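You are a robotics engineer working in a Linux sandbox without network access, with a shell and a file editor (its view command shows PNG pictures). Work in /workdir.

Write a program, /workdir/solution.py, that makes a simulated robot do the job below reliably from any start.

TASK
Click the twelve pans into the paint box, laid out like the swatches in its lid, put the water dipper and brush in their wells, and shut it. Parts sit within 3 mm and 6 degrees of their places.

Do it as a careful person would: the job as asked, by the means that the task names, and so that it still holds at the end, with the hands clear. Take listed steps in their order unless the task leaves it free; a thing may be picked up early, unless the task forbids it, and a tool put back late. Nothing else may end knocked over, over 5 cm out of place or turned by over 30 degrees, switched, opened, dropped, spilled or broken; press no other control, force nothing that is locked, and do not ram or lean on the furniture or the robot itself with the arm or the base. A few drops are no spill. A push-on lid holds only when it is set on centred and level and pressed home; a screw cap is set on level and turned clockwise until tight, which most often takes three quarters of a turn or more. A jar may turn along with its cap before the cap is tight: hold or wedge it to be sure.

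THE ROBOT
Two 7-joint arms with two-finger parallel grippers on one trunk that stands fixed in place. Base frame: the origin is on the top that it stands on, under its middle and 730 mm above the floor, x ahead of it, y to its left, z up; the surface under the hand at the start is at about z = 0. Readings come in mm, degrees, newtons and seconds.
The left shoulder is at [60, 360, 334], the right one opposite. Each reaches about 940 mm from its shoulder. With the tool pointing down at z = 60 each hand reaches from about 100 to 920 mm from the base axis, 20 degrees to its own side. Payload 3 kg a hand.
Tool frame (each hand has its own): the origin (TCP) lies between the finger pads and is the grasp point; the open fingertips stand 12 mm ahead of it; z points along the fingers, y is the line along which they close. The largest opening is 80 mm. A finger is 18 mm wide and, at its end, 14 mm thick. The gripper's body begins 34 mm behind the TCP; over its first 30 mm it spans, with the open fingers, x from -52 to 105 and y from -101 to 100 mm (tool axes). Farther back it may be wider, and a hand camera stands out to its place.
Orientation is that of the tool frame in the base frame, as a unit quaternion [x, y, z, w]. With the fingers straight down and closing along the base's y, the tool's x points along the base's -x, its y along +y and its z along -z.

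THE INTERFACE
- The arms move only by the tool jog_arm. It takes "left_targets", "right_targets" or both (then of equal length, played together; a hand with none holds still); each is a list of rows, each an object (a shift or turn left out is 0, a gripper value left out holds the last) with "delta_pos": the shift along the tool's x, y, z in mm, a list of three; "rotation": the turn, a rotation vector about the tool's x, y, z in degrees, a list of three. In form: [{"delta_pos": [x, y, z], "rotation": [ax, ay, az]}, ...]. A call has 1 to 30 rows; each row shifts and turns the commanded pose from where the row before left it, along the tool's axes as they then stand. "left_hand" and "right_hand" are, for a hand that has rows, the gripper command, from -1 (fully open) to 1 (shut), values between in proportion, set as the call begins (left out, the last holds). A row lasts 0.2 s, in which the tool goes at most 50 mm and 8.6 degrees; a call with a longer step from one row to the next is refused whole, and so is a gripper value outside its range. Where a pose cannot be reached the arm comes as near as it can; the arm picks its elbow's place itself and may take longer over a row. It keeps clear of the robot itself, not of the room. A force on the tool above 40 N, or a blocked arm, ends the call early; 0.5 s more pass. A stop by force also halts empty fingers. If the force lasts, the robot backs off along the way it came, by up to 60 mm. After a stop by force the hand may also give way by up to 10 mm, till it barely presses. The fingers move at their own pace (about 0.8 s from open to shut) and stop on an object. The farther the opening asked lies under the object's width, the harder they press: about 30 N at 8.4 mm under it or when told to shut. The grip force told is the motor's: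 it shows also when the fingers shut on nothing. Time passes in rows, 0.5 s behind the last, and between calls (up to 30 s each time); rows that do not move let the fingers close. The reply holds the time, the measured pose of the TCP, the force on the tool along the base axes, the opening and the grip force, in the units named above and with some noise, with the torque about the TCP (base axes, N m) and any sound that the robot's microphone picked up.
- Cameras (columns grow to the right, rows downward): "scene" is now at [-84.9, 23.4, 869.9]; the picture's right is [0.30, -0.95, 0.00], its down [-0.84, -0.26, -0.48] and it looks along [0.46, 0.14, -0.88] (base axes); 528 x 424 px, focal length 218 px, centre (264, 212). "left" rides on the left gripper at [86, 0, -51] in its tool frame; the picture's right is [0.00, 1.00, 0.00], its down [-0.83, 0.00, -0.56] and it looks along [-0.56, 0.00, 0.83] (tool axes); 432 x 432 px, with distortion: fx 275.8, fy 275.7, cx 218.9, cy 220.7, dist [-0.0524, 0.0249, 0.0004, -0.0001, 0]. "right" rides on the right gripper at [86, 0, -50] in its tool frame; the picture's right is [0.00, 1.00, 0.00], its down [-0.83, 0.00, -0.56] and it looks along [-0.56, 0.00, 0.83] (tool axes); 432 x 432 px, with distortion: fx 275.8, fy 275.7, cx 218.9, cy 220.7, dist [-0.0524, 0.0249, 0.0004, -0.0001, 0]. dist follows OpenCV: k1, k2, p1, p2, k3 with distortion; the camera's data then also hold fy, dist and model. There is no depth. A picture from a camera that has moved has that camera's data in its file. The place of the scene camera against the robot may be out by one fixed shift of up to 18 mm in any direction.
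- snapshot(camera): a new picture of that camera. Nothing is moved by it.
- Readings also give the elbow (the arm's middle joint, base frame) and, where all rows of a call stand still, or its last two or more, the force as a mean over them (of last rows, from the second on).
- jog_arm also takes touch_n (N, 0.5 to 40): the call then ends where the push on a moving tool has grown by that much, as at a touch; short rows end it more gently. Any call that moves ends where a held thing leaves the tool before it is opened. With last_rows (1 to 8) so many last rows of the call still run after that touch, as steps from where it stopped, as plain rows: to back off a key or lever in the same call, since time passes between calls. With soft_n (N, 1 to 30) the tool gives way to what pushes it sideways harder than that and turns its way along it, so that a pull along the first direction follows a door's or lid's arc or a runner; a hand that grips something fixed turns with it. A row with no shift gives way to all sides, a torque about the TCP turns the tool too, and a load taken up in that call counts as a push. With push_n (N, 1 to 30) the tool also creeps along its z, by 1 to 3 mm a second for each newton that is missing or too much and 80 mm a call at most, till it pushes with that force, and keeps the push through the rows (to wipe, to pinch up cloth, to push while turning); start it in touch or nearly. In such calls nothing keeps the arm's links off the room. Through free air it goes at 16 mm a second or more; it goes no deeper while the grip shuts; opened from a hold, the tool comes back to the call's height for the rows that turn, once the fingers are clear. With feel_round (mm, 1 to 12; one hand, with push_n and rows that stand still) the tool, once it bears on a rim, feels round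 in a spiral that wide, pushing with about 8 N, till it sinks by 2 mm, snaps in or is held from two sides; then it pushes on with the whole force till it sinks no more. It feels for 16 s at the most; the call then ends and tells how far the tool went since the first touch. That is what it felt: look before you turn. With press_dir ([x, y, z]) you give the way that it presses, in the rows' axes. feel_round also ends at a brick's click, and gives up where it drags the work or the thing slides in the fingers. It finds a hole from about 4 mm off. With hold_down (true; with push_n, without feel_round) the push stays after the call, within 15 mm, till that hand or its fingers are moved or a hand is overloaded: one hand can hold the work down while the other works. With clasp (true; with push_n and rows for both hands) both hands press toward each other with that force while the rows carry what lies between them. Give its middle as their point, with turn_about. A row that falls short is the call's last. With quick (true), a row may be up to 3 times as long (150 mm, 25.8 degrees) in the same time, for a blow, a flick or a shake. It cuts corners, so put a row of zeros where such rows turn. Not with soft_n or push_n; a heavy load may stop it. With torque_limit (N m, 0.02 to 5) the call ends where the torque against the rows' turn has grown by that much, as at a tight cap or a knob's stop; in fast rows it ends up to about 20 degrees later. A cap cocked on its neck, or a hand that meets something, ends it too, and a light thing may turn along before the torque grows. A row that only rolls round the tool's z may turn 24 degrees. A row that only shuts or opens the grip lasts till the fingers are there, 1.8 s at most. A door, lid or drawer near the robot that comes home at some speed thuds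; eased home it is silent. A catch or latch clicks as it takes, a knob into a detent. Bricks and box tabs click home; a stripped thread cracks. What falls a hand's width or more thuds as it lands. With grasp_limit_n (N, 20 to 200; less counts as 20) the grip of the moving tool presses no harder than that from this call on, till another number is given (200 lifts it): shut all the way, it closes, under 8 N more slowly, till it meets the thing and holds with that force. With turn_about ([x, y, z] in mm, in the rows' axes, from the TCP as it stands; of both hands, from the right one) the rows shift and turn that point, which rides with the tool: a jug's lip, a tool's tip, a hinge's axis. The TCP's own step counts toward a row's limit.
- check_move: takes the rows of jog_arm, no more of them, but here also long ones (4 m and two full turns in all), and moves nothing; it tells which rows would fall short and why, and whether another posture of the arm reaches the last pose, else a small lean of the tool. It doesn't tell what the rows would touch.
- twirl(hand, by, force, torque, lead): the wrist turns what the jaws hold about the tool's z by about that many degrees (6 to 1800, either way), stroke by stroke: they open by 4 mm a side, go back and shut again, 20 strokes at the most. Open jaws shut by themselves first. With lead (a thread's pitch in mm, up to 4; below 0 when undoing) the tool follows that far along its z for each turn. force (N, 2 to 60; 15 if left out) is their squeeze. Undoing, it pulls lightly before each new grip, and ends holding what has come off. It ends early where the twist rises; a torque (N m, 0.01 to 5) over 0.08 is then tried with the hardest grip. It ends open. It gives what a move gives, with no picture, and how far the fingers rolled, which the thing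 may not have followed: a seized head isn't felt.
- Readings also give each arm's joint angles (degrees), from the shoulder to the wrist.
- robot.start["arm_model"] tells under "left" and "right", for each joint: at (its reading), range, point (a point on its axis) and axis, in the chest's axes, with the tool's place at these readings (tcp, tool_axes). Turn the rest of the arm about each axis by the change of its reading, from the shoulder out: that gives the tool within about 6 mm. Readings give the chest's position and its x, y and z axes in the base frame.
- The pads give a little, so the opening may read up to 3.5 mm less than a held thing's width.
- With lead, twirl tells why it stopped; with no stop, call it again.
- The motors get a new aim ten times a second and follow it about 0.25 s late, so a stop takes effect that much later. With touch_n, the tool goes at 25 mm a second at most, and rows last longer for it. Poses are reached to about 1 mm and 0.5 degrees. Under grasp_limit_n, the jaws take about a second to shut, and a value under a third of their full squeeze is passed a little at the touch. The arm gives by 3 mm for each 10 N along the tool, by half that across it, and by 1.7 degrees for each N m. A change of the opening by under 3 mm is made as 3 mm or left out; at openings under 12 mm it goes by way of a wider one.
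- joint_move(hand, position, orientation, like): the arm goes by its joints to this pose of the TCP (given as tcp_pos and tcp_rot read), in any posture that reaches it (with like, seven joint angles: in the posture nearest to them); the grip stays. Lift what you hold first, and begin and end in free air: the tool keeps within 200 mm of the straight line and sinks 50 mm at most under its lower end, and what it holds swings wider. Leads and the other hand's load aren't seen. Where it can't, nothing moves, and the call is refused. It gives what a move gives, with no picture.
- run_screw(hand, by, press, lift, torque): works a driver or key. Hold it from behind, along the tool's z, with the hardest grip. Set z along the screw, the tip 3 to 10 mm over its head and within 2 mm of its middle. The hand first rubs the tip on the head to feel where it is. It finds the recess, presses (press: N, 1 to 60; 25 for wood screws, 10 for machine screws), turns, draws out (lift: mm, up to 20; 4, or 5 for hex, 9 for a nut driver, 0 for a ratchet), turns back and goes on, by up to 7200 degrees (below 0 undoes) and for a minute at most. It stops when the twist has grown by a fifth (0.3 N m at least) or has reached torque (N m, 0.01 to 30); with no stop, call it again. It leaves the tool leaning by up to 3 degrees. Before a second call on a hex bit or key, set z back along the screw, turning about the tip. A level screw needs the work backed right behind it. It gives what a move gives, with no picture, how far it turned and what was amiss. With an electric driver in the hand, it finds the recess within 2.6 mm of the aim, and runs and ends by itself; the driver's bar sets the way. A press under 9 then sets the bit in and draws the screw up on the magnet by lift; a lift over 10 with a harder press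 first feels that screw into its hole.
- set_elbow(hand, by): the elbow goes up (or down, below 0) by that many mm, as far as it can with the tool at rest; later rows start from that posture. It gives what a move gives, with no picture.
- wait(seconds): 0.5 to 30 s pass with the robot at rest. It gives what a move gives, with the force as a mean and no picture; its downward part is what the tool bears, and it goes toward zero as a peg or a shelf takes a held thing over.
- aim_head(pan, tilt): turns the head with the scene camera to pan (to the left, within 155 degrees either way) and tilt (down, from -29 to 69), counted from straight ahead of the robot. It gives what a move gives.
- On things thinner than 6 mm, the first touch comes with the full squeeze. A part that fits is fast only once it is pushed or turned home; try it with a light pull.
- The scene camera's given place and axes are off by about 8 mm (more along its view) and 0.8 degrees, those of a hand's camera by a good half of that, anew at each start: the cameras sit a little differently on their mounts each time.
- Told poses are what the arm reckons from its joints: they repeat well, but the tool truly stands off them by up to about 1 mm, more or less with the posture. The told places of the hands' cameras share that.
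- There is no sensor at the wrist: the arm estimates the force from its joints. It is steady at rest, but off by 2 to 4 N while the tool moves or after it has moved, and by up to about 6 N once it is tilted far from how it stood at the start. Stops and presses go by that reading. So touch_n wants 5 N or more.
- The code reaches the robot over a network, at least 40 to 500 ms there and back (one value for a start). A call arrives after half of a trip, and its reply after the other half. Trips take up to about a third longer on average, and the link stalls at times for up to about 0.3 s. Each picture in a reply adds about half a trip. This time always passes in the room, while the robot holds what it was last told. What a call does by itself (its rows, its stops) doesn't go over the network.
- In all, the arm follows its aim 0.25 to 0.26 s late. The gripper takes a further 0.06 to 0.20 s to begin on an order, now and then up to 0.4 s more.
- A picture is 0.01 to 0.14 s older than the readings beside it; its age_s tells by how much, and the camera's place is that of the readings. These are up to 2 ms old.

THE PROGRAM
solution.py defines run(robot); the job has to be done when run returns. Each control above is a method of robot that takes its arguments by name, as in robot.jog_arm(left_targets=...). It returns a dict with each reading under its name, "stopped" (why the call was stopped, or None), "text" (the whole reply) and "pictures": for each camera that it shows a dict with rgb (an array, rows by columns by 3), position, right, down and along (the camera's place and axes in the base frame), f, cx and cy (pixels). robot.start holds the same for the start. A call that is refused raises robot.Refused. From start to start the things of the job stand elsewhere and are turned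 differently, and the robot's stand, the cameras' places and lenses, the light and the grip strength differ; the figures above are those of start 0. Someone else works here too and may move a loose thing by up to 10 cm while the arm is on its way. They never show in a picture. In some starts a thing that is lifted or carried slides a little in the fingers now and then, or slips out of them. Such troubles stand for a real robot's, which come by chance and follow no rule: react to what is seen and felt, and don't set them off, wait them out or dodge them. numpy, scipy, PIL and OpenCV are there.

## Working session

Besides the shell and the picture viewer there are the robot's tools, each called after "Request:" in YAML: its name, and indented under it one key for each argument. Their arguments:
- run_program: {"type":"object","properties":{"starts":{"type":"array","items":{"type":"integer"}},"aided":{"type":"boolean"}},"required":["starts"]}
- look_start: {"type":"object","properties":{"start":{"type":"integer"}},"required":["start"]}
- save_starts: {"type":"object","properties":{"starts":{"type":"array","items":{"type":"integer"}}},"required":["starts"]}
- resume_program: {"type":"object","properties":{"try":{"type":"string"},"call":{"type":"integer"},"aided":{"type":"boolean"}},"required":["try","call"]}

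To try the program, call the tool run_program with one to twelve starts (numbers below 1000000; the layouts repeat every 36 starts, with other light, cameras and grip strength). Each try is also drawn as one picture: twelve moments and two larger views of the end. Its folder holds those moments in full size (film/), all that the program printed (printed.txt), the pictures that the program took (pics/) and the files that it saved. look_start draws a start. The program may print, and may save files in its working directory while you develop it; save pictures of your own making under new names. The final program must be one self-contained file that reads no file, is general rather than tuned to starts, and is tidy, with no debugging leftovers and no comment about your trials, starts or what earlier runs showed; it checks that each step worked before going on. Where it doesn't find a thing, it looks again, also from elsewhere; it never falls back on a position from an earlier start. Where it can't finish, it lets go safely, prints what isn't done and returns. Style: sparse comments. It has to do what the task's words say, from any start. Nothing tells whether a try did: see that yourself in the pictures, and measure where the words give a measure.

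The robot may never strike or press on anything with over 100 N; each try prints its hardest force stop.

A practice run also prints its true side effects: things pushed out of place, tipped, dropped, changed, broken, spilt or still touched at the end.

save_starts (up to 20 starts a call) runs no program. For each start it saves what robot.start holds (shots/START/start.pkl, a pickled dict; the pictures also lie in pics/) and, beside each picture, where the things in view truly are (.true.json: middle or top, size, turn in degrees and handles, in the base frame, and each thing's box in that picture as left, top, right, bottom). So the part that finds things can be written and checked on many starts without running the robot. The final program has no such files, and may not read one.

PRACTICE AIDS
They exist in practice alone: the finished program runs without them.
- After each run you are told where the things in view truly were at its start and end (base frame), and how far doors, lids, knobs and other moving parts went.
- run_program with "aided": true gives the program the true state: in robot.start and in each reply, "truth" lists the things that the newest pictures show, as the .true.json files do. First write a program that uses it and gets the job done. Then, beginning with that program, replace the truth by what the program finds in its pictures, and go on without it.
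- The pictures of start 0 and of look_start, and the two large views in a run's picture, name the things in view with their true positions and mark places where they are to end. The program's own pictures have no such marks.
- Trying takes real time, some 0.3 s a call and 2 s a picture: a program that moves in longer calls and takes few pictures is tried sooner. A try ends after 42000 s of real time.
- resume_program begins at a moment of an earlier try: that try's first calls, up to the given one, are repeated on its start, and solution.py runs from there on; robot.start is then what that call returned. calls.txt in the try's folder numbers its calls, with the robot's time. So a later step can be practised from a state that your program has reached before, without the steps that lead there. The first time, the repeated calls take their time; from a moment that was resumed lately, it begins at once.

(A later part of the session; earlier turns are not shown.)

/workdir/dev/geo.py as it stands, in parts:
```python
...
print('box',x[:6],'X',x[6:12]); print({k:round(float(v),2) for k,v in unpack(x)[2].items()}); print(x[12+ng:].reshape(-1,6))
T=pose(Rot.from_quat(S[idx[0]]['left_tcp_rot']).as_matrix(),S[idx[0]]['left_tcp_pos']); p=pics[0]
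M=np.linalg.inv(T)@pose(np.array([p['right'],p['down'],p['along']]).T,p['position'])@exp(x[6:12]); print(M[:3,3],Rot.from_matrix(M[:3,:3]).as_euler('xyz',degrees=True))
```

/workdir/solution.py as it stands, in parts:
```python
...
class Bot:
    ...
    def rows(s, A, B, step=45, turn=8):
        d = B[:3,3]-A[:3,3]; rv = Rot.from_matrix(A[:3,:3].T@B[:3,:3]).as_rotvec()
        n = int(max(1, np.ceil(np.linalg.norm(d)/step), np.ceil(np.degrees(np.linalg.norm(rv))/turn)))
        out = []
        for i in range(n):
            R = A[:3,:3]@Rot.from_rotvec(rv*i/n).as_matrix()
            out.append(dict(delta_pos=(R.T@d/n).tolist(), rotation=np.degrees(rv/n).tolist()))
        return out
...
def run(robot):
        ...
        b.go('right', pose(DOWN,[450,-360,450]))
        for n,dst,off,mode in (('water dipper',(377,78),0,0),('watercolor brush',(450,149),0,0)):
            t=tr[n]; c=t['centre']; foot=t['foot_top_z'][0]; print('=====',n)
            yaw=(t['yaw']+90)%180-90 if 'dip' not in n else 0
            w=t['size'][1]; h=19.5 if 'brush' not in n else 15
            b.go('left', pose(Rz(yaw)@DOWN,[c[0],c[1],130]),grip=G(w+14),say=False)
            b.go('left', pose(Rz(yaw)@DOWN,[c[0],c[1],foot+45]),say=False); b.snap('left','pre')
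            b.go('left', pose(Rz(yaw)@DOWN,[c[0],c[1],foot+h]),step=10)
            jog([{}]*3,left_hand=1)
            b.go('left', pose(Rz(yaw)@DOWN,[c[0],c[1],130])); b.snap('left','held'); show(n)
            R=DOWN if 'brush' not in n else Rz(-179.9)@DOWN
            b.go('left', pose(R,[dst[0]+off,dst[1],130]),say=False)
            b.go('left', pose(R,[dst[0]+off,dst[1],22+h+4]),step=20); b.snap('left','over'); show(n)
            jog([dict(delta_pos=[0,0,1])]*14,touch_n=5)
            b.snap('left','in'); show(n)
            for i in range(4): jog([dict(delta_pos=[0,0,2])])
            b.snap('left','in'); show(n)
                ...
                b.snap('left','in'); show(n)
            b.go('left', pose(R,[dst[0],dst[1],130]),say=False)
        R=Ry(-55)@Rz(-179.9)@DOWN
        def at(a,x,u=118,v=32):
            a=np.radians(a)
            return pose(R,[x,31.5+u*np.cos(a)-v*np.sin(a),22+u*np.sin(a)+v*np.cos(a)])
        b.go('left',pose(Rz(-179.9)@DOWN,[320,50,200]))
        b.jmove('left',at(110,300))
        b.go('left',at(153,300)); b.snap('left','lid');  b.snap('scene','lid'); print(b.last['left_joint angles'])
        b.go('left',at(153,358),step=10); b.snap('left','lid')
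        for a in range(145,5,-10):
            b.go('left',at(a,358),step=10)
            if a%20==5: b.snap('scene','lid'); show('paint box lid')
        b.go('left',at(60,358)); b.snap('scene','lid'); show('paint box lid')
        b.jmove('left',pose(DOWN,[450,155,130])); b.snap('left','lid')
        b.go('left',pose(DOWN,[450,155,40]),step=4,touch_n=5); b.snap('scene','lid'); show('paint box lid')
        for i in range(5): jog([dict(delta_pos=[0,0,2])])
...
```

View /workdir/v/a.png

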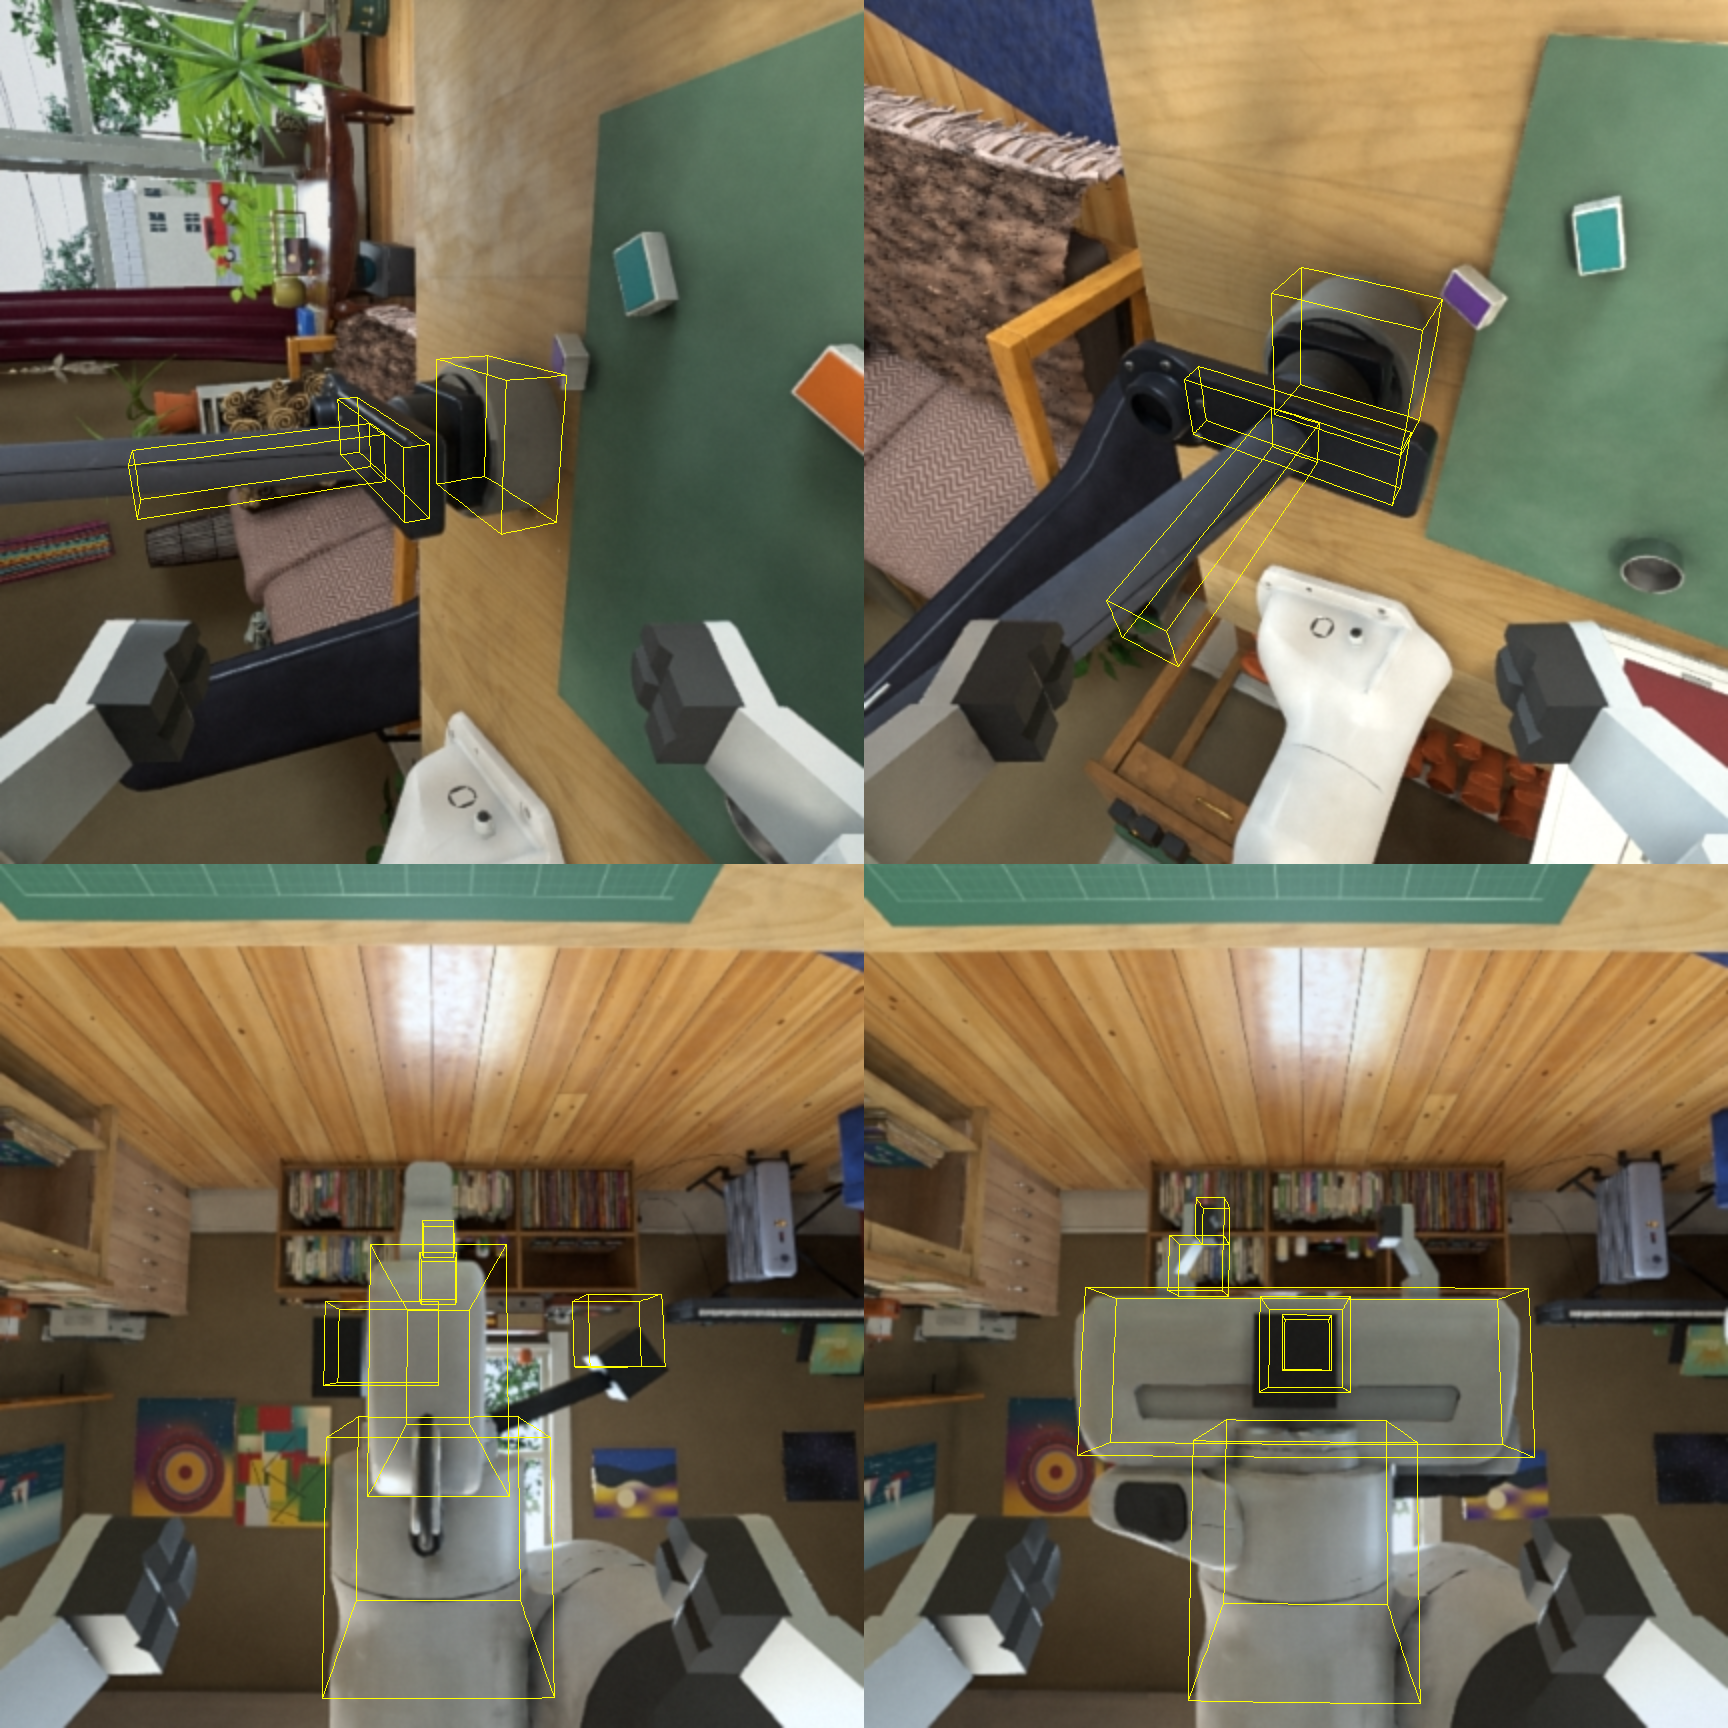

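```bash
cd /workdir; mkdir -p src; cat > src/a_geometry.py <<'E'
"""Fill the paint box like the swatches in its lid, stow the dipper and the brush, and shut it.

The left arm does the work, guided by its hand camera. Lengths are in mm, angles in degrees.
The box frame lies in the middle of the deck: x toward the dipper's well, y toward the hinge.
"""
import itertools

import cv2
import numpy as np
from scipy.optimize import linear_sum_assignment
from scipy.spatial.transform import Rotation

EX, EY, EZ = np.eye(3)
DOWN = np.diag([-1.0, 1.0, -1.0])
TIP = 12.3

BOX_HALF = np.array([100.0, 67.5])
BOX_HEIGHT = 14.0
DECK_HALF = np.array([95.9, 63.5])
WELLS = [np.array([-78.0 + 23.5 * i, y]) for y in (44.0, -6.0) for i in range(6)]
WELL_HALF = np.array([10.1, 15.6])
WELL_DEPTH = 5.0
DIPPER_WELL, DIPPER_WELL_RADIUS = np.array([73.0, 22.0]), 17.55
GROOVE, GROOVE_HALF = np.array([0.0, -49.0]), np.array([76.8, 6.6])
HINGE_Y, LID_LENGTH, LID_DEPTH, LID_OPEN = 68.5, 136.0, 16.5, 150.0
BOARD_HALF, BOARD_HEIGHT = np.array([380.0, 165.0]), 8.0


class Trouble(Exception):
    """A step did not work out."""


class Dropped(Trouble):
    """The held part left the fingers."""


# Geometry

def norm(v):
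    return np.linalg.norm(v, axis=-1)


def unit(v):
    v = np.asarray(v, float)
    return v / np.maximum(norm(v), 1e-12)[..., None]


def dot(a, b):
    return (a * b).sum(-1)


def angle_between(a, b):
    return np.degrees(np.arccos(np.clip(dot(unit(a), unit(b)), -1, 1)))


def turn(axis, degrees):
    vectors = np.asarray(degrees, float)[..., None] * unit(axis)
    return Rotation.from_rotvec(vectors, degrees=True).as_matrix()


def swing(a, b, share=1.0):
    """The shortest rotation from direction a to b, or a share of it."""
    return turn(np.cross(a, b), share * angle_between(a, b))


def rotvec(R):
    return Rotation.from_matrix(R).as_rotvec(degrees=True)


def pose(R=np.eye(3), p=(0.0, 0.0, 0.0)):
    R, p = np.asarray(R, float), np.asarray(p, float)
    T = np.zeros(np.broadcast_shapes(R.shape[:-2], p.shape[:-1]) + (4, 4))
    T[..., :3, :3], T[..., :3, 3], T[..., 3, 3] = R, p, 1.0
    return T


def twist(v):
    return pose(Rotation.from_rotvec(v[3:], degrees=True).as_matrix(), v[:3])


def untwist(T):
    return np.r_[T[:3, 3], rotvec(T[:3, :3])]


def inv(T):
    return np.linalg.inv(T)


def apply(T, points):
    return np.asarray(points, float) @ T[:3, :3].T + T[:3, 3]


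def shifted(T, by):
    return pose(T[..., :3, :3], T[..., :3, 3] + by)


def backed(T, by):
    return shifted(T, -by * T[..., :3, 2])


def grid(*axes):
    return np.array(list(itertools.product(*axes)), float)


def block(low, high, T=np.eye(4)):
    """An oriented box as five rows: three axes, centre, half sizes."""
    low, high = np.array(low, float), np.array(high, float)
    return np.vstack([T[:3, :3].T, apply(T, (low + high) / 2), np.abs(high - low) / 2])


def placed(blocks, T):
    """Blocks (n, 5, 3) carried to poses (..., 4, 4), as (..., n, 5, 3)."""
    blocks = np.asarray(blocks)
    out = blocks @ np.swapaxes(T[..., None, :3, :3], -1, -2)
    out[..., 3, :] += T[..., None, :3, 3]
    out[..., 4, :] = blocks[:, 4]
    return out


def corners(b):
    return b[3] + (grid((-1, 1), (-1, 1), (-1, 1)) * b[4]) @ b[:3]


def distance_to(points, blocks):
    """Distances (..., n) from points to blocks."""
    local = np.einsum('...nk,njk->...nj', points[..., None, :] - blocks[:, 3], blocks[:, :3])
    return norm(np.maximum(np.abs(local) - blocks[:, 4], 0))


def clearance(bodies, obstacles, far=30.0):
    """The least gap, by separating axes, between each body (n, k, 5, 3) and the obstacles."""
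    rough = distance_to(bodies[:, :, 3], obstacles) - norm(bodies[:, :, 4])[..., None]
    n, k, m = np.nonzero(rough < far)
    a, b = bodies[n, k], obstacles[m]
    crossed = np.cross(a[:, :3, None], b[:, None, :3]).reshape(-1, 9, 3) + 1e-6 * EZ
    axes = np.concatenate([a[:, :3], b[:, :3], unit(crossed)], axis=1)
    gap = np.abs(dot(axes, (a[:, 3] - b[:, 3])[:, None]))
    for side in (a, b):
        gap -= dot(np.abs(axes @ np.swapaxes(side[:, :3], 1, 2)), side[:, None, 4])
    least = np.full(len(bodies), far)
    np.minimum.at(least, n, gap.max(1))
    return least


def hidden(eye, points, blocks, margin=0.0):
    """Whether the blocks stand between the eye and each point."""
    if len(blocks) == 0:
        return np.zeros(points.shape[:-1], bool)
    blocks = np.asarray(blocks)
    start = np.einsum('nk,njk->nj', eye - blocks[:, 3], blocks[:, :3])
    way = np.einsum('...k,njk->...nj', points - eye, blocks[:, :3]) + 1e-9
    reach = (blocks[:, 4] + margin) / np.abs(way)
    enter, leave = (-start / way - reach).max(-1), (-start / way + reach).min(-1)
    return ((enter < leave) & (enter < 1) & (leave > 0)).any(-1)


def finger_blocks(opening):
    pieces = ((9.0, 0.0, 14.0, -5.0, TIP), (10.0, 0.0, 21.0, -17.0, -5.0),
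              (10.5, 6.0, 27.0, -36.0, -17.0))
    return np.array([block((-x, s * (opening / 2 + y0), z0), (x, s * (opening / 2 + y1), z1))
                     for s in (-1, 1) for x, y0, y1, z0, z1 in pieces])


HAND = np.array([
    block((-23, -104, -135), (23, 104, -32.5)),
    block((-54, -20, -84), (0, 20, -40)),
    block((68, -18, -76), (108, 18, -36)),
    block((20, -10, -94), (70, 10, -54)),
    block((-46, -46, -290), (46, 46, -98)),
    block((-24, 40, -158), (24, 104, -108))])

ROBOT_FEET = np.array([
    block((-50, -36, 0), (50, 36, 58)),
    block((-36, -50, 0), (36, 50, 58)),
    block((-110, -24, 58), (77, 24, 108)),
    block((-90, -20, 108), (18, 20, 900)),
    block((-95, 270, 0), (135, 450, 30)),
    block((-60, 295, 30), (125, 425, 260))])


def hand_blocks(opening):
    return np.concatenate([finger_blocks(opening), HAND])


def lid_frame(box, angle):
    """x as in the box, y from the hinge to the latch, z out of the lid's inside."""
    return box @ pose(turn(EX, 180 - angle), (0, HINGE_Y, 0))


def base_block(box):
    return block((*-BOX_HALF, -BOX_HEIGHT), (*BOX_HALF, 0), box)


def lid_block(box, angle=LID_OPEN):
    return block((-BOX_HALF[0], 0, -LID_DEPTH), (BOX_HALF[0], LID_LENGTH + 4, 0),
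                 lid_frame(box, angle))


E
cat > src/b_arm.py <<'E'
# The arm

class Kinematics:
    """The left arm's model, for many postures at once."""

    REST = np.array([0.0, 10.0, 0.0, 120.0, 0.0, 55.0, -45.0])
    STIFFNESS = np.array([0.1, 0.1, 1.0, 0.1, 0.6, 0.2, 0.05])
    STRAIGHTEST_ELBOW = 38.0

    def __init__(self, start):
        model = start['arm_model']['left']
        chest = pose(np.array(start['chest axes']).T, start['chest position'])
        self.zero = np.array(model['at'])
        self.points = apply(chest, model['point'])
        self.axes = unit(np.array(model['axis']) @ chest[:3, :3].T)
        self.tool = chest @ pose(np.array(model['tool_axes']).T, model['tcp'])
        self.low, self.high = (np.array(model['range']) + [4, -4]).T
        self.low[3] = self.STRAIGHTEST_ELBOW
        self.shoulder = self.points[1]

    def forward(self, q):
        """Tool poses, joint points and joint axes."""
        T, points, axes = np.eye(4)[None], [], []
        for i, (point, axis) in enumerate(zip(self.points, self.axes)):
            R = turn(axis, q[:, i] - self.zero[i])
            T = T @ pose(R, point - R @ point)
            points.append(T[:, :3, :3] @ point + T[:, :3, 3])
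            axes.append(T[:, :3, :3] @ axis)
        return T @ self.tool, np.stack(points, 1), np.stack(axes, 1)

    def solve(self, goals, seeds, relax=0.25, rounds=40):
        """Postures for the goals, starting from the seeds, and whether they reach them."""
        q = np.array(np.broadcast_to(seeds, (len(goals), 7)))
        for i in range(rounds + 1):
            T, points, axes = self.forward(q)
            miss = goals[:, :3, 3] - T[:, :3, 3]
            skew = rotvec(goals[:, :3, :3] @ np.swapaxes(T[:, :3, :3], 1, 2))
            if i == rounds:
                return q, (norm(miss) < 0.4) & (norm(skew) < 0.3)
            Jt = np.concatenate([np.cross(axes, T[:, None, :3, 3] - points) / 300, axes], axis=2)
            J = np.swapaxes(Jt, 1, 2)
            drift = (relax if i < rounds - 12 else 0) * self.STIFFNESS * (self.REST - q)
            error = np.c_[np.degrees(miss / 300), skew] - dot(J, drift[:, None])
            step = drift + (Jt @ np.linalg.solve(J @ Jt + 1e-3 * np.eye(6), error[..., None]))[..., 0]
            step /= np.maximum(np.abs(step).max(1, keepdims=True) / 25, 1)
            q = np.clip(q + step, self.low, self.high)

    def seeds(self, goals):
        """Starting postures (n, k, 7) with the arm facing each goal."""
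        out = goals[:, :3, 3] - self.shoulder
        ahead = self.points[6] - self.shoulder
        swung = np.degrees(np.arctan2(out[:, 1], out[:, 0]) - np.arctan2(ahead[1], ahead[0]))
        q = np.tile(self.REST, (len(goals), 6, 1))
        q[:, :, 0] = (self.zero[0] + swung * self.axes[0, 2])[:, None] + [0, 0, -50, -50, 30, 30]
        q[:, :, 2] = [0, 0, 15, 15, -60, -60]
        q[:, :, 4] = [0, 0, 60, 60, 60, 60]
        q[:, :, 6] += [-80, 80, -80, 80, -80, 80]
        return q

    def strain(self, q):
        room = np.minimum(q - self.low, self.high - q)
        return (self.STIFFNESS * ((q - self.REST) / 45) ** 2 + 3 * np.exp(-room / 5)).sum(-1)

    def links(self, q):
        """Blocks (n, k, 5, 3) along the forearm."""
        _, points, axes = self.forward(q)
        frame = np.stack([axes[:, 4], axes[:, 5], np.cross(axes[:, 4], axes[:, 5])], 1)
        out = np.zeros((len(q), 4, 5, 3))
        for k, share in enumerate((0.0, 0.33, 0.67, 1.0)):
            out[:, k, :3] = frame
            out[:, k, 3] = points[:, 3] + share * (points[:, 4] - points[:, 3])
            out[:, k, 4] = (55, 70, 55)
        return out


class Arm:
    """Moves the left arm and keeps track of its commanded pose."""

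    def __init__(self, robot, obstacles):
        self.robot, self.obstacles = robot, obstacles
        self.model = Kinematics(robot.start)
        self.reading = robot.start
        self.command = self.tool
        self.load = None
        self.sounds = ''

    @property
    def tool(self):
        R = Rotation.from_quat(self.reading['left_tcp_rot']).as_matrix()
        return pose(R, self.reading['left_tcp_pos'])

    @property
    def joints(self):
        return np.array(self.reading['left_joint angles'])

    @property
    def opening(self):
        return self.reading['left_opening']

    @property
    def force(self):
        return np.array(self.reading['left_wrist_force'])

    def body(self, opening=None):
        hand = hand_blocks(self.opening if opening is None else opening)
        return hand if self.load is None else np.concatenate([hand, self.load[None]])

    def take_reply(self, reply):
        self.reading = reply
        self.sounds += ''.join(s for s in reply['text'].splitlines() if s.startswith('heard'))
        if reply['stopped'] or 'out of reach' in reply['text']:
            self.command = self.tool
        if self.load is not None and (self.opening < 6 or 'left the' in (reply['stopped'] or '')):
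            self.load = None
            raise Dropped('the part slipped out of the fingers')

    def rows(self, goals, step):
        out, at = [], self.command
        for goal in goals:
            shift, spin = goal[:3, 3] - at[:3, 3], rotvec(at[:3, :3].T @ goal[:3, :3])
            n = int(max(1, np.ceil(norm(shift) / step), np.ceil(norm(spin) / 8)))
            for i in range(n):
                R = at[:3, :3] @ turn(spin, norm(spin) * i / n)
                out.append({'delta_pos': (shift @ R / n).tolist(), 'rotation': (spin / n).tolist()})
            at = goal
        return out

    def move(self, *goals, step=35.0, opening=None, **options):
        """Go straight through the goals; False if the arm was stopped or fell short."""
        rows = self.rows(goals, step)
        if opening is not None:
            options['left_hand'] = float(np.clip(1 - opening / 40, -1, 1))
        for i in range(0, len(rows), 30):
            reply = self.robot.jog_arm(left_targets=rows[i:i + 30], **options)
            self.command = goals[-1]
            self.take_reply(reply)
            if reply['stopped'] or 'out of reach' in reply['text']:
                return False
        return True

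    def in_reach(self, *goals):
        rows = self.rows(goals, 35.0)[:30]
        return 'fall short' not in self.robot.check_move(left_targets=rows)['text']

    def grip(self, opening):
        self.move(self.command, self.command, opening=opening)
        for _ in range(3):
            if abs(self.opening - opening) < 1.5 or self.reading['left_gripper_force'] > 10:
                break
            self.move(self.command, self.command)

    def settle(self, goal, within, tries=5):
        """Bring the tool over the goal; a small hop breaks the joints' dead band."""
        for _ in range(tries):
            miss = goal[:3, 3] - self.tool[:3, 3]
            if norm((miss @ goal[:3, :3])[:2]) < within and norm(miss) < 1.0:
                break
            aim = pose(goal[:3, :3], self.command[:3, 3] + miss * (0.5 if norm(miss) < 1.2 else 0.9))
            self.move(backed(aim, 2.5), aim)

    def gaps(self, q, body, obstacles):
        tools = self.model.forward(q)[0]
        return np.minimum(clearance(placed(body, tools), np.concatenate([obstacles, ROBOT_FEET])),
                          clearance(self.model.links(q), np.concatenate([obstacles, ROBOT_FEET[:4]])))

    def choices(self, paths, costs, body, obstacles, margin):
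        """Yield (index, first posture) for tool paths (n, k, 4, 4) that are free and in reach."""
        costs, model = np.asarray(costs, float), self.model
        wrist = backed(paths, 207)[..., :3, 3] - model.shoulder
        along = dot(wrist, paths[..., :3, 2])
        stretch = np.hypot(along, np.sqrt(np.maximum(dot(wrist, wrist) - along ** 2, 0)) - 88)
        order = np.argsort(costs, kind='stable')
        order = order[(stretch[order] < 716).all(1)]
        solid = np.concatenate([obstacles, ROBOT_FEET])
        for many in np.array_split(order, len(order) // 400 + 1):
            for k in reversed(range(paths.shape[1])):
                many = many[clearance(placed(body, paths[many, k]), solid, margin + 1) > margin]
            for i in range(0, len(many), 24):
                seeds = model.seeds(paths[many[i:i + 24], -1])
                index = np.repeat(many[i:i + 24], seeds.shape[1])
                q, good = model.solve(paths[index, -1], seeds.reshape(-1, 7))
                strain = model.strain(q)
                good &= self.gaps(q, body, obstacles) > margin - 0.5
                for k in reversed(range(paths.shape[1] - 1)):
                    q, reached = model.solve(paths[index, k], q, 0, 10)
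                    good &= reached
                    strain = np.maximum(strain, model.strain(q))
                total = costs[index] + strain + np.abs(q - self.joints).max(1) / 60
                told = set()
                for j in np.argsort(total):
                    if good[j] and index[j] not in told:
                        told.add(index[j])
                        yield index[j], q[j]

    def route(self, goal, posture):
        """The lowest free way: up from here, over by the joints, down to the goal."""
        body, obstacles = self.body(), self.obstacles()
        ends, postures = np.array([self.command, goal]), np.array([self.joints, posture])
        share = np.linspace(0, 1, 40)[:, None]
        best = None
        for height in (0, 75, 105, 140, 190, 260):
            lifted = ends.copy()
            for T in lifted:
                rise = max(height - T[2, 3], 0)
                T[:3, 3] += rise * EZ - min(rise, 40) * T[:3, 2] * (1, 1, 0)
            q, good = self.model.solve(lifted, postures, 0, 20)
            if not good.all() and height:
                continue
            gap = self.gaps(q[0] + share * (q[1] - q[0]), body, obstacles).min()
            if best is None or gap > best[0] + 1:
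                best = gap, lifted, q[1]
            if gap > 18:
                break
        return best

    def travel(self, goal, posture):
        """Go through free air to the goal; False if there is no way."""
        gap, (here, there), q = self.route(goal, posture)
        if gap < 1:
            return False
        if norm(here[:3, 3] - self.command[:3, 3]) > 1:
            self.move(here)
        near = np.abs(q - self.joints).max() < 14
        if not (near and self.move(there)):
            try:
                reply = self.robot.joint_move(
                    hand='left', position=there[:3, 3].tolist(), like=q.tolist(),
                    orientation=Rotation.from_matrix(there[:3, :3]).as_quat().tolist())
            except self.robot.Refused:
                return False
            self.command = there
            self.take_reply(reply)
            if reply['stopped']:
                return False
        if norm(there[:3, 3] - goal[:3, 3]) > 1:
            self.move(goal)
        if norm(self.tool[:3, 3] - self.command[:3, 3]) > 4:
            self.command = self.tool
        return norm(self.tool[:3, 3] - goal[:3, 3]) < 6

    def go_to_any(self, goals, costs, margin=14.0):
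        options = self.choices(goals[:, None], costs, self.body(), self.obstacles(), margin)
        return any(self.travel(goals[i], q) for i, q in itertools.islice(options, 6))


def park_right_arm(robot):
    """Lift the idle hand and draw it back over its own foot."""
    start = robot.start
    R = Rotation.from_quat(start['right_tcp_rot']).as_matrix()
    x, y, z = start['right_tcp_pos']
    rows = []
    for shift in np.diff([(x, y, z), (x - 30, y - 30, 460), (380, -440, 520)], axis=0):
        n = int(norm(shift) // 45) + 1
        rows += [{'delta_pos': (shift @ R / n).tolist()}] * n
    for i in range(0, len(rows), 30):
        robot.jog_arm(right_targets=rows[i:i + 30])


E
cat > src/c_vision.py <<'E'
# Pictures

def sample(image, uv, interpolation=cv2.INTER_LINEAR):
    flat = uv.reshape(len(uv), -1, 2).astype(np.float32)
    out = cv2.remap(image, flat, None, interpolation, borderMode=cv2.BORDER_REPLICATE)
    return out.reshape(uv.shape[:-1] + image.shape[2:])


def told_pose(picture):
    axes = np.array([picture['right'], picture['down'], picture['along']]).T
    return pose(Rotation.from_matrix(axes).as_matrix(), picture['position'])


class Camera:
    """The left hand's camera, with the correction to where it is said to sit."""

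    def __init__(self, robot, arm):
        self.robot, self.arm = robot, arm
        self.correction = np.eye(4)
        self.mounts = [inv(arm.tool) @ told_pose(robot.start['pictures']['left'])]

    @property
    def mount(self):
        mean = np.mean(self.mounts, axis=0)
        return pose(Rotation.from_matrix(mean[:3, :3]).as_matrix(), mean[:3, 3]) @ self.correction

    def shoot(self):
        self.arm.take_reply(self.robot.wait(seconds=0.5))
        picture = self.robot.snapshot(camera='left')['pictures']['left']
        self.mounts.append(inv(self.arm.tool) @ told_pose(picture))
        return View(picture, self, self.arm.opening)


class View:
    def __init__(self, picture, camera, opening):
        self.told, self.opening = told_pose(picture), opening
        self.focal = np.array([picture['f'], picture.get('fy', picture['f'])])
        self.centre = np.array([picture['cx'], picture['cy']])
        self.dist = np.array(picture.get('dist', np.zeros(5)), float)
        self.rgb = cv2.GaussianBlur(picture['rgb'].astype(np.float32), (0, 0), 0.5)
        self.size = np.array(self.rgb.shape[1::-1])
        self.grey = self.rgb @ np.float32([0.3, 0.6, 0.1])
        r, g, b = np.moveaxis(self.rgb, 2, 0)
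        self.red = np.clip((r - g - 0.8 * np.abs(g - b)) / (r + g + b + 30), 0, 0.25) * 400
        self.place(camera)

    def place(self, camera):
        self.pose = self.told @ camera.correction
        self.eye = self.pose[:3, 3]
        self.tool = self.pose @ inv(camera.mount)
        self.free = ~self.covered(placed(finger_blocks(self.opening), self.tool), 4)

    def local(self, points):
        return (points - self.eye) @ self.pose[:3, :3]

    def project(self, points):
        c = self.local(np.asarray(points, float))
        x, y = np.moveaxis(np.clip(c[..., :2] / np.maximum(c[..., 2:], 1.0), -3, 3), -1, 0)
        k1, k2, p1, p2, k3 = self.dist
        r2 = np.minimum(x * x + y * y, 1.6)
        gain = 1 + r2 * (k1 + r2 * (k2 + r2 * k3))
        return np.stack([x * gain + 2 * p1 * x * y + p2 * (r2 + 2 * x * x),
                         y * gain + 2 * p2 * x * y + p1 * (r2 + 2 * y * y)], -1) * self.focal + self.centre

    def on_plane(self, uv, height):
        xy = (np.asarray(uv, float).reshape(-1, 1, 2) - self.centre) / self.focal
        xy = cv2.undistortPoints(xy, np.eye(3), self.dist)[:, 0]
        rays = np.c_[xy, np.ones(len(xy))] @ self.pose[:3, :3].T
        return self.eye + rays * (height - self.eye[2]) / np.minimum(rays[:, 2:], -0.05)

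    def covered(self, blocks, grow):
        mask = np.zeros(self.grey.shape, np.uint8)
        for b in blocks:
            ends = corners(b)
            points = np.linspace(ends[:, None], ends[None], 7).reshape(-1, 3)
            points = points[self.local(points)[:, 2] > 15]
            if len(points) > 2:
                cv2.fillConvexPoly(mask, cv2.convexHull(np.round(self.project(points)).astype(np.int32)), 1)
        return cv2.dilate(mask, np.ones((2 * grow + 1,) * 2, np.uint8)) > 0

    def inside(self, uv, border=3):
        return ((uv > border) & (uv < self.size - 1 - border)).all(-1)

    def shows(self, uv, border=3):
        u, v = np.moveaxis(np.clip(np.round(uv).astype(int), 0, self.size - 1), -1, 0)
        return self.inside(uv, border) & self.free[v, u]

    def across(self, points, tangents, normals):
        """Edge points in the picture, with directions along the edge and toward its normal."""
        uv = self.project(points)
        along = unit(self.project(points + 0.3 * tangents) - uv)
        out = along[..., ::-1] * (1, -1)
        side = dot(self.project(points + 0.3 * normals) - uv, out)
        return uv, along, out * np.where(side < 0, -1, 1)[..., None]

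    def pull(self, points, out):
        """Pixels moved along `out` for each mm that the points move."""
        c = self.local(points)
        scaled = out * self.focal / c[:, 2:]
        return np.c_[scaled, -dot(scaled, c[:, :2]) / c[:, 2]] @ self.pose[:3, :3].T


def steps(image, uv, along, out, offsets, width=1.0):
    """The rise of the image across each edge point, at each offset from it."""
    line = uv[:, None] + offsets[..., None] * out[:, None]
    spread = line[:, :, None] + np.arange(-2.0, 2.1)[:, None] * along[:, None, None]
    half = out[:, None, None] * width / 2
    return (sample(image, spread + half, cv2.INTER_CUBIC) - sample(image, spread - half, cv2.INTER_CUBIC)).mean(2)


def peaks(response, offsets):
    """Place and height of each row's peak; height 0 where it lies at the row's end."""
    k = response.argmax(1)
    inner = np.clip(k, 1, len(offsets) - 2)
    a, b, c = (response[np.arange(len(k)), inner + d] for d in (-1, 0, 1))
    fine = np.clip(0.5 * (a - c) / np.minimum(a - 2 * b + c, -1e-6), -1, 1)
    return offsets[inner] + fine * (offsets[1] - offsets[0]), np.where(k == inner, b, 0)


def search_offsets(span):
    return np.linspace(-span, span, 2 * int(min(3 * span, span + 8)) + 1)


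def jacobian(pull, points, T):
    """Pixels moved for each component of a twist in the frame T."""
    R = T[:3, :3]
    return np.c_[pull @ R, np.radians(np.cross(points - T[:3, 3], pull)) @ R]


def robust_step(J, misses, scale, prior_weights, prior_misses):
    x = np.zeros(J.shape[1])
    for shrink in (3.0, 2.0, 1.0, 1.0):
        weighted = J / (1 + ((misses - J @ x) / (scale * shrink)) ** 2)[:, None]
        x = np.linalg.solve(weighted.T @ J + np.diag(prior_weights),
                            weighted.T @ misses + prior_weights * prior_misses)
    return x


def plan_view(views, channel, height, low, high, cell):
    """The mean of a channel on a level plane, and where it was seen; rows are x, columns y."""
    x, y = np.meshgrid(*(np.arange(a, b, cell) for a, b in zip(low, high)), indexing='ij')
    points = np.stack([x, y, np.full(x.shape, height)], -1)
    total, count = np.zeros(x.shape), np.zeros(x.shape)
    for view in views:
        uv = view.project(points)
        weight = view.shows(uv) / (1 + (norm(points[..., :2] - view.eye[:2]) / 150) ** 2)
        total += weight * sample(channel(view), uv)
        count += weight
    return (total / np.maximum(count, 1e-6)).astype(np.float32), count > 0


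def best_frames(image, half, bands, yaws, low, cell):
    """For each yaw, the best (score, x, y, yaw) of a rectangle's outline with weighted bands."""
    n = int((norm(half) + 16) / cell)
    padded = np.pad(image, n)
    x, y = np.mgrid[-n:n + 1, -n:n + 1] * cell
    found = []
    for yaw in yaws:
        c, s = np.cos(np.radians(yaw)), np.sin(np.radians(yaw))
        beyond = np.maximum(np.abs(c * x + s * y) - half[0], np.abs(c * y - s * x) - half[1])
        kernel = np.zeros(x.shape, np.float32)
        for start, end, weight in bands:
            band = np.clip(np.minimum(beyond - start, end - beyond) / cell + 0.5, 0, 1)
            kernel += weight * band / band.sum()
        _, score, _, (j, i) = cv2.minMaxLoc(cv2.matchTemplate(padded, kernel, cv2.TM_CCORR))
        found.append((score, low[0] + i * cell, low[1] + j * cell, yaw))
    return sorted(found, reverse=True)


def find_board(views):
    def green(view):
        return np.clip((view.rgb[..., 1] - view.rgb[..., 0]) / (view.grey + 10) * 12, -1, 1)

    low, cell = (-60, -280), 2.0
    image, _ = plan_view(views, green, BOARD_HEIGHT, low, (1080, 480), cell)
    bands = ((-10, 0, 1.0), (0, 10, -1.0))
    _, x, y, yaw = best_frames(image, BOARD_HALF, bands, np.arange(-12, 12.1, 1.0), low, cell)[0]
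    return pose(turn(EZ, yaw), (x, y, BOARD_HEIGHT))


# The box

def outline(centre, half, step=4.0):
    """Points and outward normals round a rectangle on the deck."""
    rows = []
    for k, sign in itertools.product((0, 1), (-1, 1)):
        out, along = sign * np.eye(3)[k], np.eye(3)[1 - k]
        reach = half[1 - k] - 2.5
        for t in np.linspace(-reach, reach, int(2 * reach / step) + 2):
            rows.append([np.r_[centre, 0] + out * half[k] + along * t, out])
    return np.array(rows)


RING = turn(EZ, np.arange(0, 360, 10)) @ EX
RIM_EDGES = outline((0, 0), DECK_HALF)
WELL_EDGES = np.concatenate(
    [outline(well, WELL_HALF) for well in WELLS] + [outline(GROOVE, GROOVE_HALF)]
    + [np.stack([np.r_[DIPPER_WELL, 0] + DIPPER_WELL_RADIUS * RING, RING], 1)])


def box_edges(view, box, span, occluders):
    """Measure the deck's edges: points, pulls, misses in pixels, and which ones were looked for."""
    edges = RIM_EDGES if span > 5 else np.concatenate([RIM_EDGES, WELL_EDGES])
    rim = np.arange(len(edges)) < len(RIM_EDGES)
    points, normals = apply(box, edges[:, 0]), edges[:, 1] @ box[:3, :3].T
    uv, along, out = view.across(points, np.cross(box[:3, 2], normals), normals)
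    use = view.shows(uv) & (rim | (dot(view.eye - points, normals) > 0))
    use &= ~hidden(view.eye, points, occluders, 1.0)
    if not use.any():
        return np.zeros((0, 3)), np.zeros((0, 3)), np.zeros(0), rim[use]
    offsets = search_offsets(span)
    if span > 5:
        response = steps(view.red, uv[use], along[use], out[use], offsets, 3.0)
        response *= steps(view.grey, uv[use], along[use], out[use], offsets, 3.0) < -5
    else:
        response = steps(view.grey, uv[use], along[use], out[use], offsets)
        response[rim[use]] *= -1
    miss, strength = peaks(response, offsets)
    return points[use], view.pull(points[use], out[use]), np.where(strength > 4, miss, np.nan), rim[use]


def fit_box(views, box, spans, occluders=(), tilt_weight=0.3):
    """Refine the box's pose; also tell the share of its rim and of its wells that matches."""
    guess = box
    for span in spans:
        J, misses = [], []
        for view in views:
            points, pull, miss, _ = box_edges(view, box, span, occluders)
            J.append(jacobian(pull, points, box)[np.isfinite(miss)])
            misses.append(miss[np.isfinite(miss)])
        weights = np.array([0.01, 0.01, 0.3 * tilt_weight, tilt_weight, tilt_weight, 0.01]) * span
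        box = box @ twist(robust_step(np.concatenate(J), np.concatenate(misses), span / 5,
                                      weights, untwist(inv(box) @ guess)))
    measured = [box_edges(view, box, 3.0, occluders) for view in views]
    hit = np.concatenate([np.abs(np.nan_to_num(m[2], nan=9)) < 0.9 for m in measured])
    rim = np.concatenate([m[3] for m in measured])
    return box, min((hit[part].sum() + 2) / (part.sum() + 8) for part in (rim, ~rim))


def find_box(views, contents=()):
    """Search the views for the box: (pose, match)."""
    low, cell = (60, -200), 2.0
    image, _ = plan_view(views, lambda view: view.red, 20.0, low, (950, 460), cell)
    bands = ((-5, 1, 1.0), (-14, -6, -1.0), (3, 9, -0.3))
    best, tried = (None, 0.0), []
    for _, x, y, yaw in best_frames(image, BOX_HALF, bands, np.arange(0, 180, 3.0), low, cell):
        if any(np.hypot(x - a, y - b) < 25 and abs((yaw - c + 90) % 180 - 90) < 8 for a, b, c in tried):
            continue
        tried.append((x, y, yaw))
        for flip in (0, 180):
            box = pose(turn(EZ, yaw + flip), (x, y, 20.0))
            view = max(views, key=lambda v: v.shows(v.project(apply(box, RIM_EDGES[:, 0]))).sum())
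            inside = placed(contents, box) if len(contents) else ()
            best = max(best, fit_box([view], box, (12, 8, 6, 3, 2, 2), inside), key=lambda f: f[1])
        if len(tried) == 4:
            break
    return best


def calibrate(camera, views, box):
    """Fit the box and the camera's seat on the hand together."""
    for span in (14, 10, 6, 4, 3, 2, 2, 1.5):
        J, misses = [], []
        for i, view in enumerate(views):
            points, pull, miss, _ = box_edges(view, box, span, ())
            seat = -jacobian(pull, points, view.pose)
            own = np.zeros((len(points), len(views), 6))
            own[:, i] = seat
            J.append(np.c_[jacobian(pull, points, box), seat, own.reshape(len(points), 6 * len(views))][np.isfinite(miss)])
            misses.append(miss[np.isfinite(miss)])
        weights = np.r_[np.full(12, 0.01), np.tile([10, 10, 10, 300, 300, 300], len(views))]
        x = robust_step(np.concatenate(J), np.concatenate(misses), span / 5, weights, 0)
        box, camera.correction = box @ twist(x[:6]), camera.correction @ twist(x[6:12])
        for view in views:
            view.place(camera)
    return box


E
cat > dev/hook.py <<'E'


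import pickle as _pk, time as _tm, gzip as _gz
class _Rec:
    def __init__(s, r):
        s._r=r; s.start=r.start; s.Refused=r.Refused; s.log=[('start',{},r.start)]; s.truth=r.start.get('truth'); s.n=0
    def __getattr__(s, name):
        f=getattr(s._r,name)
        def call(**kw):
            try: out=f(**kw)
            except s.Refused as e:
                s.log.append((name,kw,str(e))); print('   REFUSED',len(s.log)-1,name,str(e)[:150]); raise
            s.log.append((name,kw,out)); s.truth=out.get('truth',s.truth)
            ex=[x[:170] for x in out['text'].split('\n') if not x.startswith(('left_','right_','t:','chest','head','taken','left joints','right joints','every row')) and 'changed by as much' not in x]
            if ex: print('   call',len(s.log)-1,name,ex)
            return out
        return call
_run=run
def run(robot):
    r=_Rec(robot); t=_tm.process_time(); globals()['REC']=r
    try: _run(r)
    finally:
        _pk.dump(r.log,open('log.pkl','wb'))
        print('cpu %.0f s, %d calls, %d pictures'%(_tm.process_time()-t,len(r.log),sum(l[0]=='snapshot' for l in r.log)))
E
cat > dev/collect.py <<'E'
class Job:
    def __init__(self, robot):
        self.robot=robot; self.box=None; self.board=None
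        self.arm=Arm(robot,self.obstacles); self.camera=Camera(robot,self.arm)
    def obstacles(self):
        out=[block((-300,-600,-50),(1300,700,30))]
        if self.box is None: out.append(block((250,-150,0),(800,450,100)))
        else: out+= [base_block(self.box), lid_block(self.box)]
        b=self.board if self.board is not None else pose(p=(500,60,8))
        out.append(block((-270,-305,-20),(270,0,0), b@pose(turn(EX,-60),(0,-175,-8))))
        return np.array(out)
    def look(self, target, distance, toward=EZ, roll=None):
        goals,costs=[],[]
        for lean,heading in [(0,0)]+[(l,h) for l in (15,30,45) for h in range(0,360,45)]:
            way=swing(EZ,toward)@turn(EZ,heading)@turn(EY,lean)@EZ
            for r in range(0,360,30):
                for k,off in ((1,0),(1.35,0),(1,20)):
                    R=swing(EZ,way)@turn(EZ,r)@DOWN@turn(EX,-off)
                    goals.append(pose(R,target+way*distance*k)@inv(self.camera.mount))
                    costs.append(lean/3+(k-1)*20+off/8+(0 if roll is None else abs((r-roll+180)%360-180)/5))
        if not self.arm.go_to_any(np.array(goals),costs): print('no look',target); return None
        v=self.camera.shoot(); print('look',len(REC.log)-1,np.round(target),np.round(v.eye-target),self.arm.joints,self.arm.reading['t']); return v
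def run(robot):
    park_right_arm(robot)
    j=Job(robot)
    views=[j.look(np.array([x,y,0.]),290) for x,y in [(200,230),(400,270),(600,270),(800,250),(800,10),(600,10),(400,10),(190,20)]]
    views=[v for v in views if v]
    j.box,m=find_box(views); print('box',untwist(j.box).round(1),m)
    c=j.box[:3,3]
    cal=[j.look(c,190,EZ,r) for r in (0,120,240)]+[j.look(c,170,turn(EZ,h)@turn(EY,35)@EZ,h-90) for h in (0,120,240)]
    j.box=calibrate(j.camera,cal,j.box); print('box',untwist(j.box).round(2),untwist(j.camera.correction).round(2),[round(fit_box([v],j.box,())[1],2) for v in cal], j.camera.mount[:3,3])
    for v in views: v.place(j.camera)
    j.board=find_board(views); print('board',untwist(j.board))
    tr={}
    for l in REC.log:
        if isinstance(l[2],dict):
            for t in l[2].get('truth',[]): tr[t['name']]=t
    for n,t in sorted(tr.items(),key=lambda a:a[1]['centre'][0]):
        if 'pan' in n or 'dip' in n or 'brush' in n:
            c=np.array(t['centre']); print(n,t['centre'],t['yaw'],t['tilt'])
            j.look(c,140 if 'brush' not in n else 170)
            G=np.array([backed(pose(turn(EZ,t['yaw']+f+m)@turn(EY,p)@DOWN,c),45) for f in (0,180) for m in (0,-30,30,90) for p in (0,-20,20,-40,40)])
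            j.arm.grip(46)
            if j.arm.go_to_any(G,[abs(m)+abs(p)/2 for f in (0,180) for m in (0,-30,30,90) for p in (0,-20,20,-40,40)],1): j.camera.shoot()
            j.arm.grip(80)
E
cat src/a_geometry.py src/b_arm.py src/c_vision.py dev/collect.py dev/hook.py > solution.py
```

```text
(no output)
```

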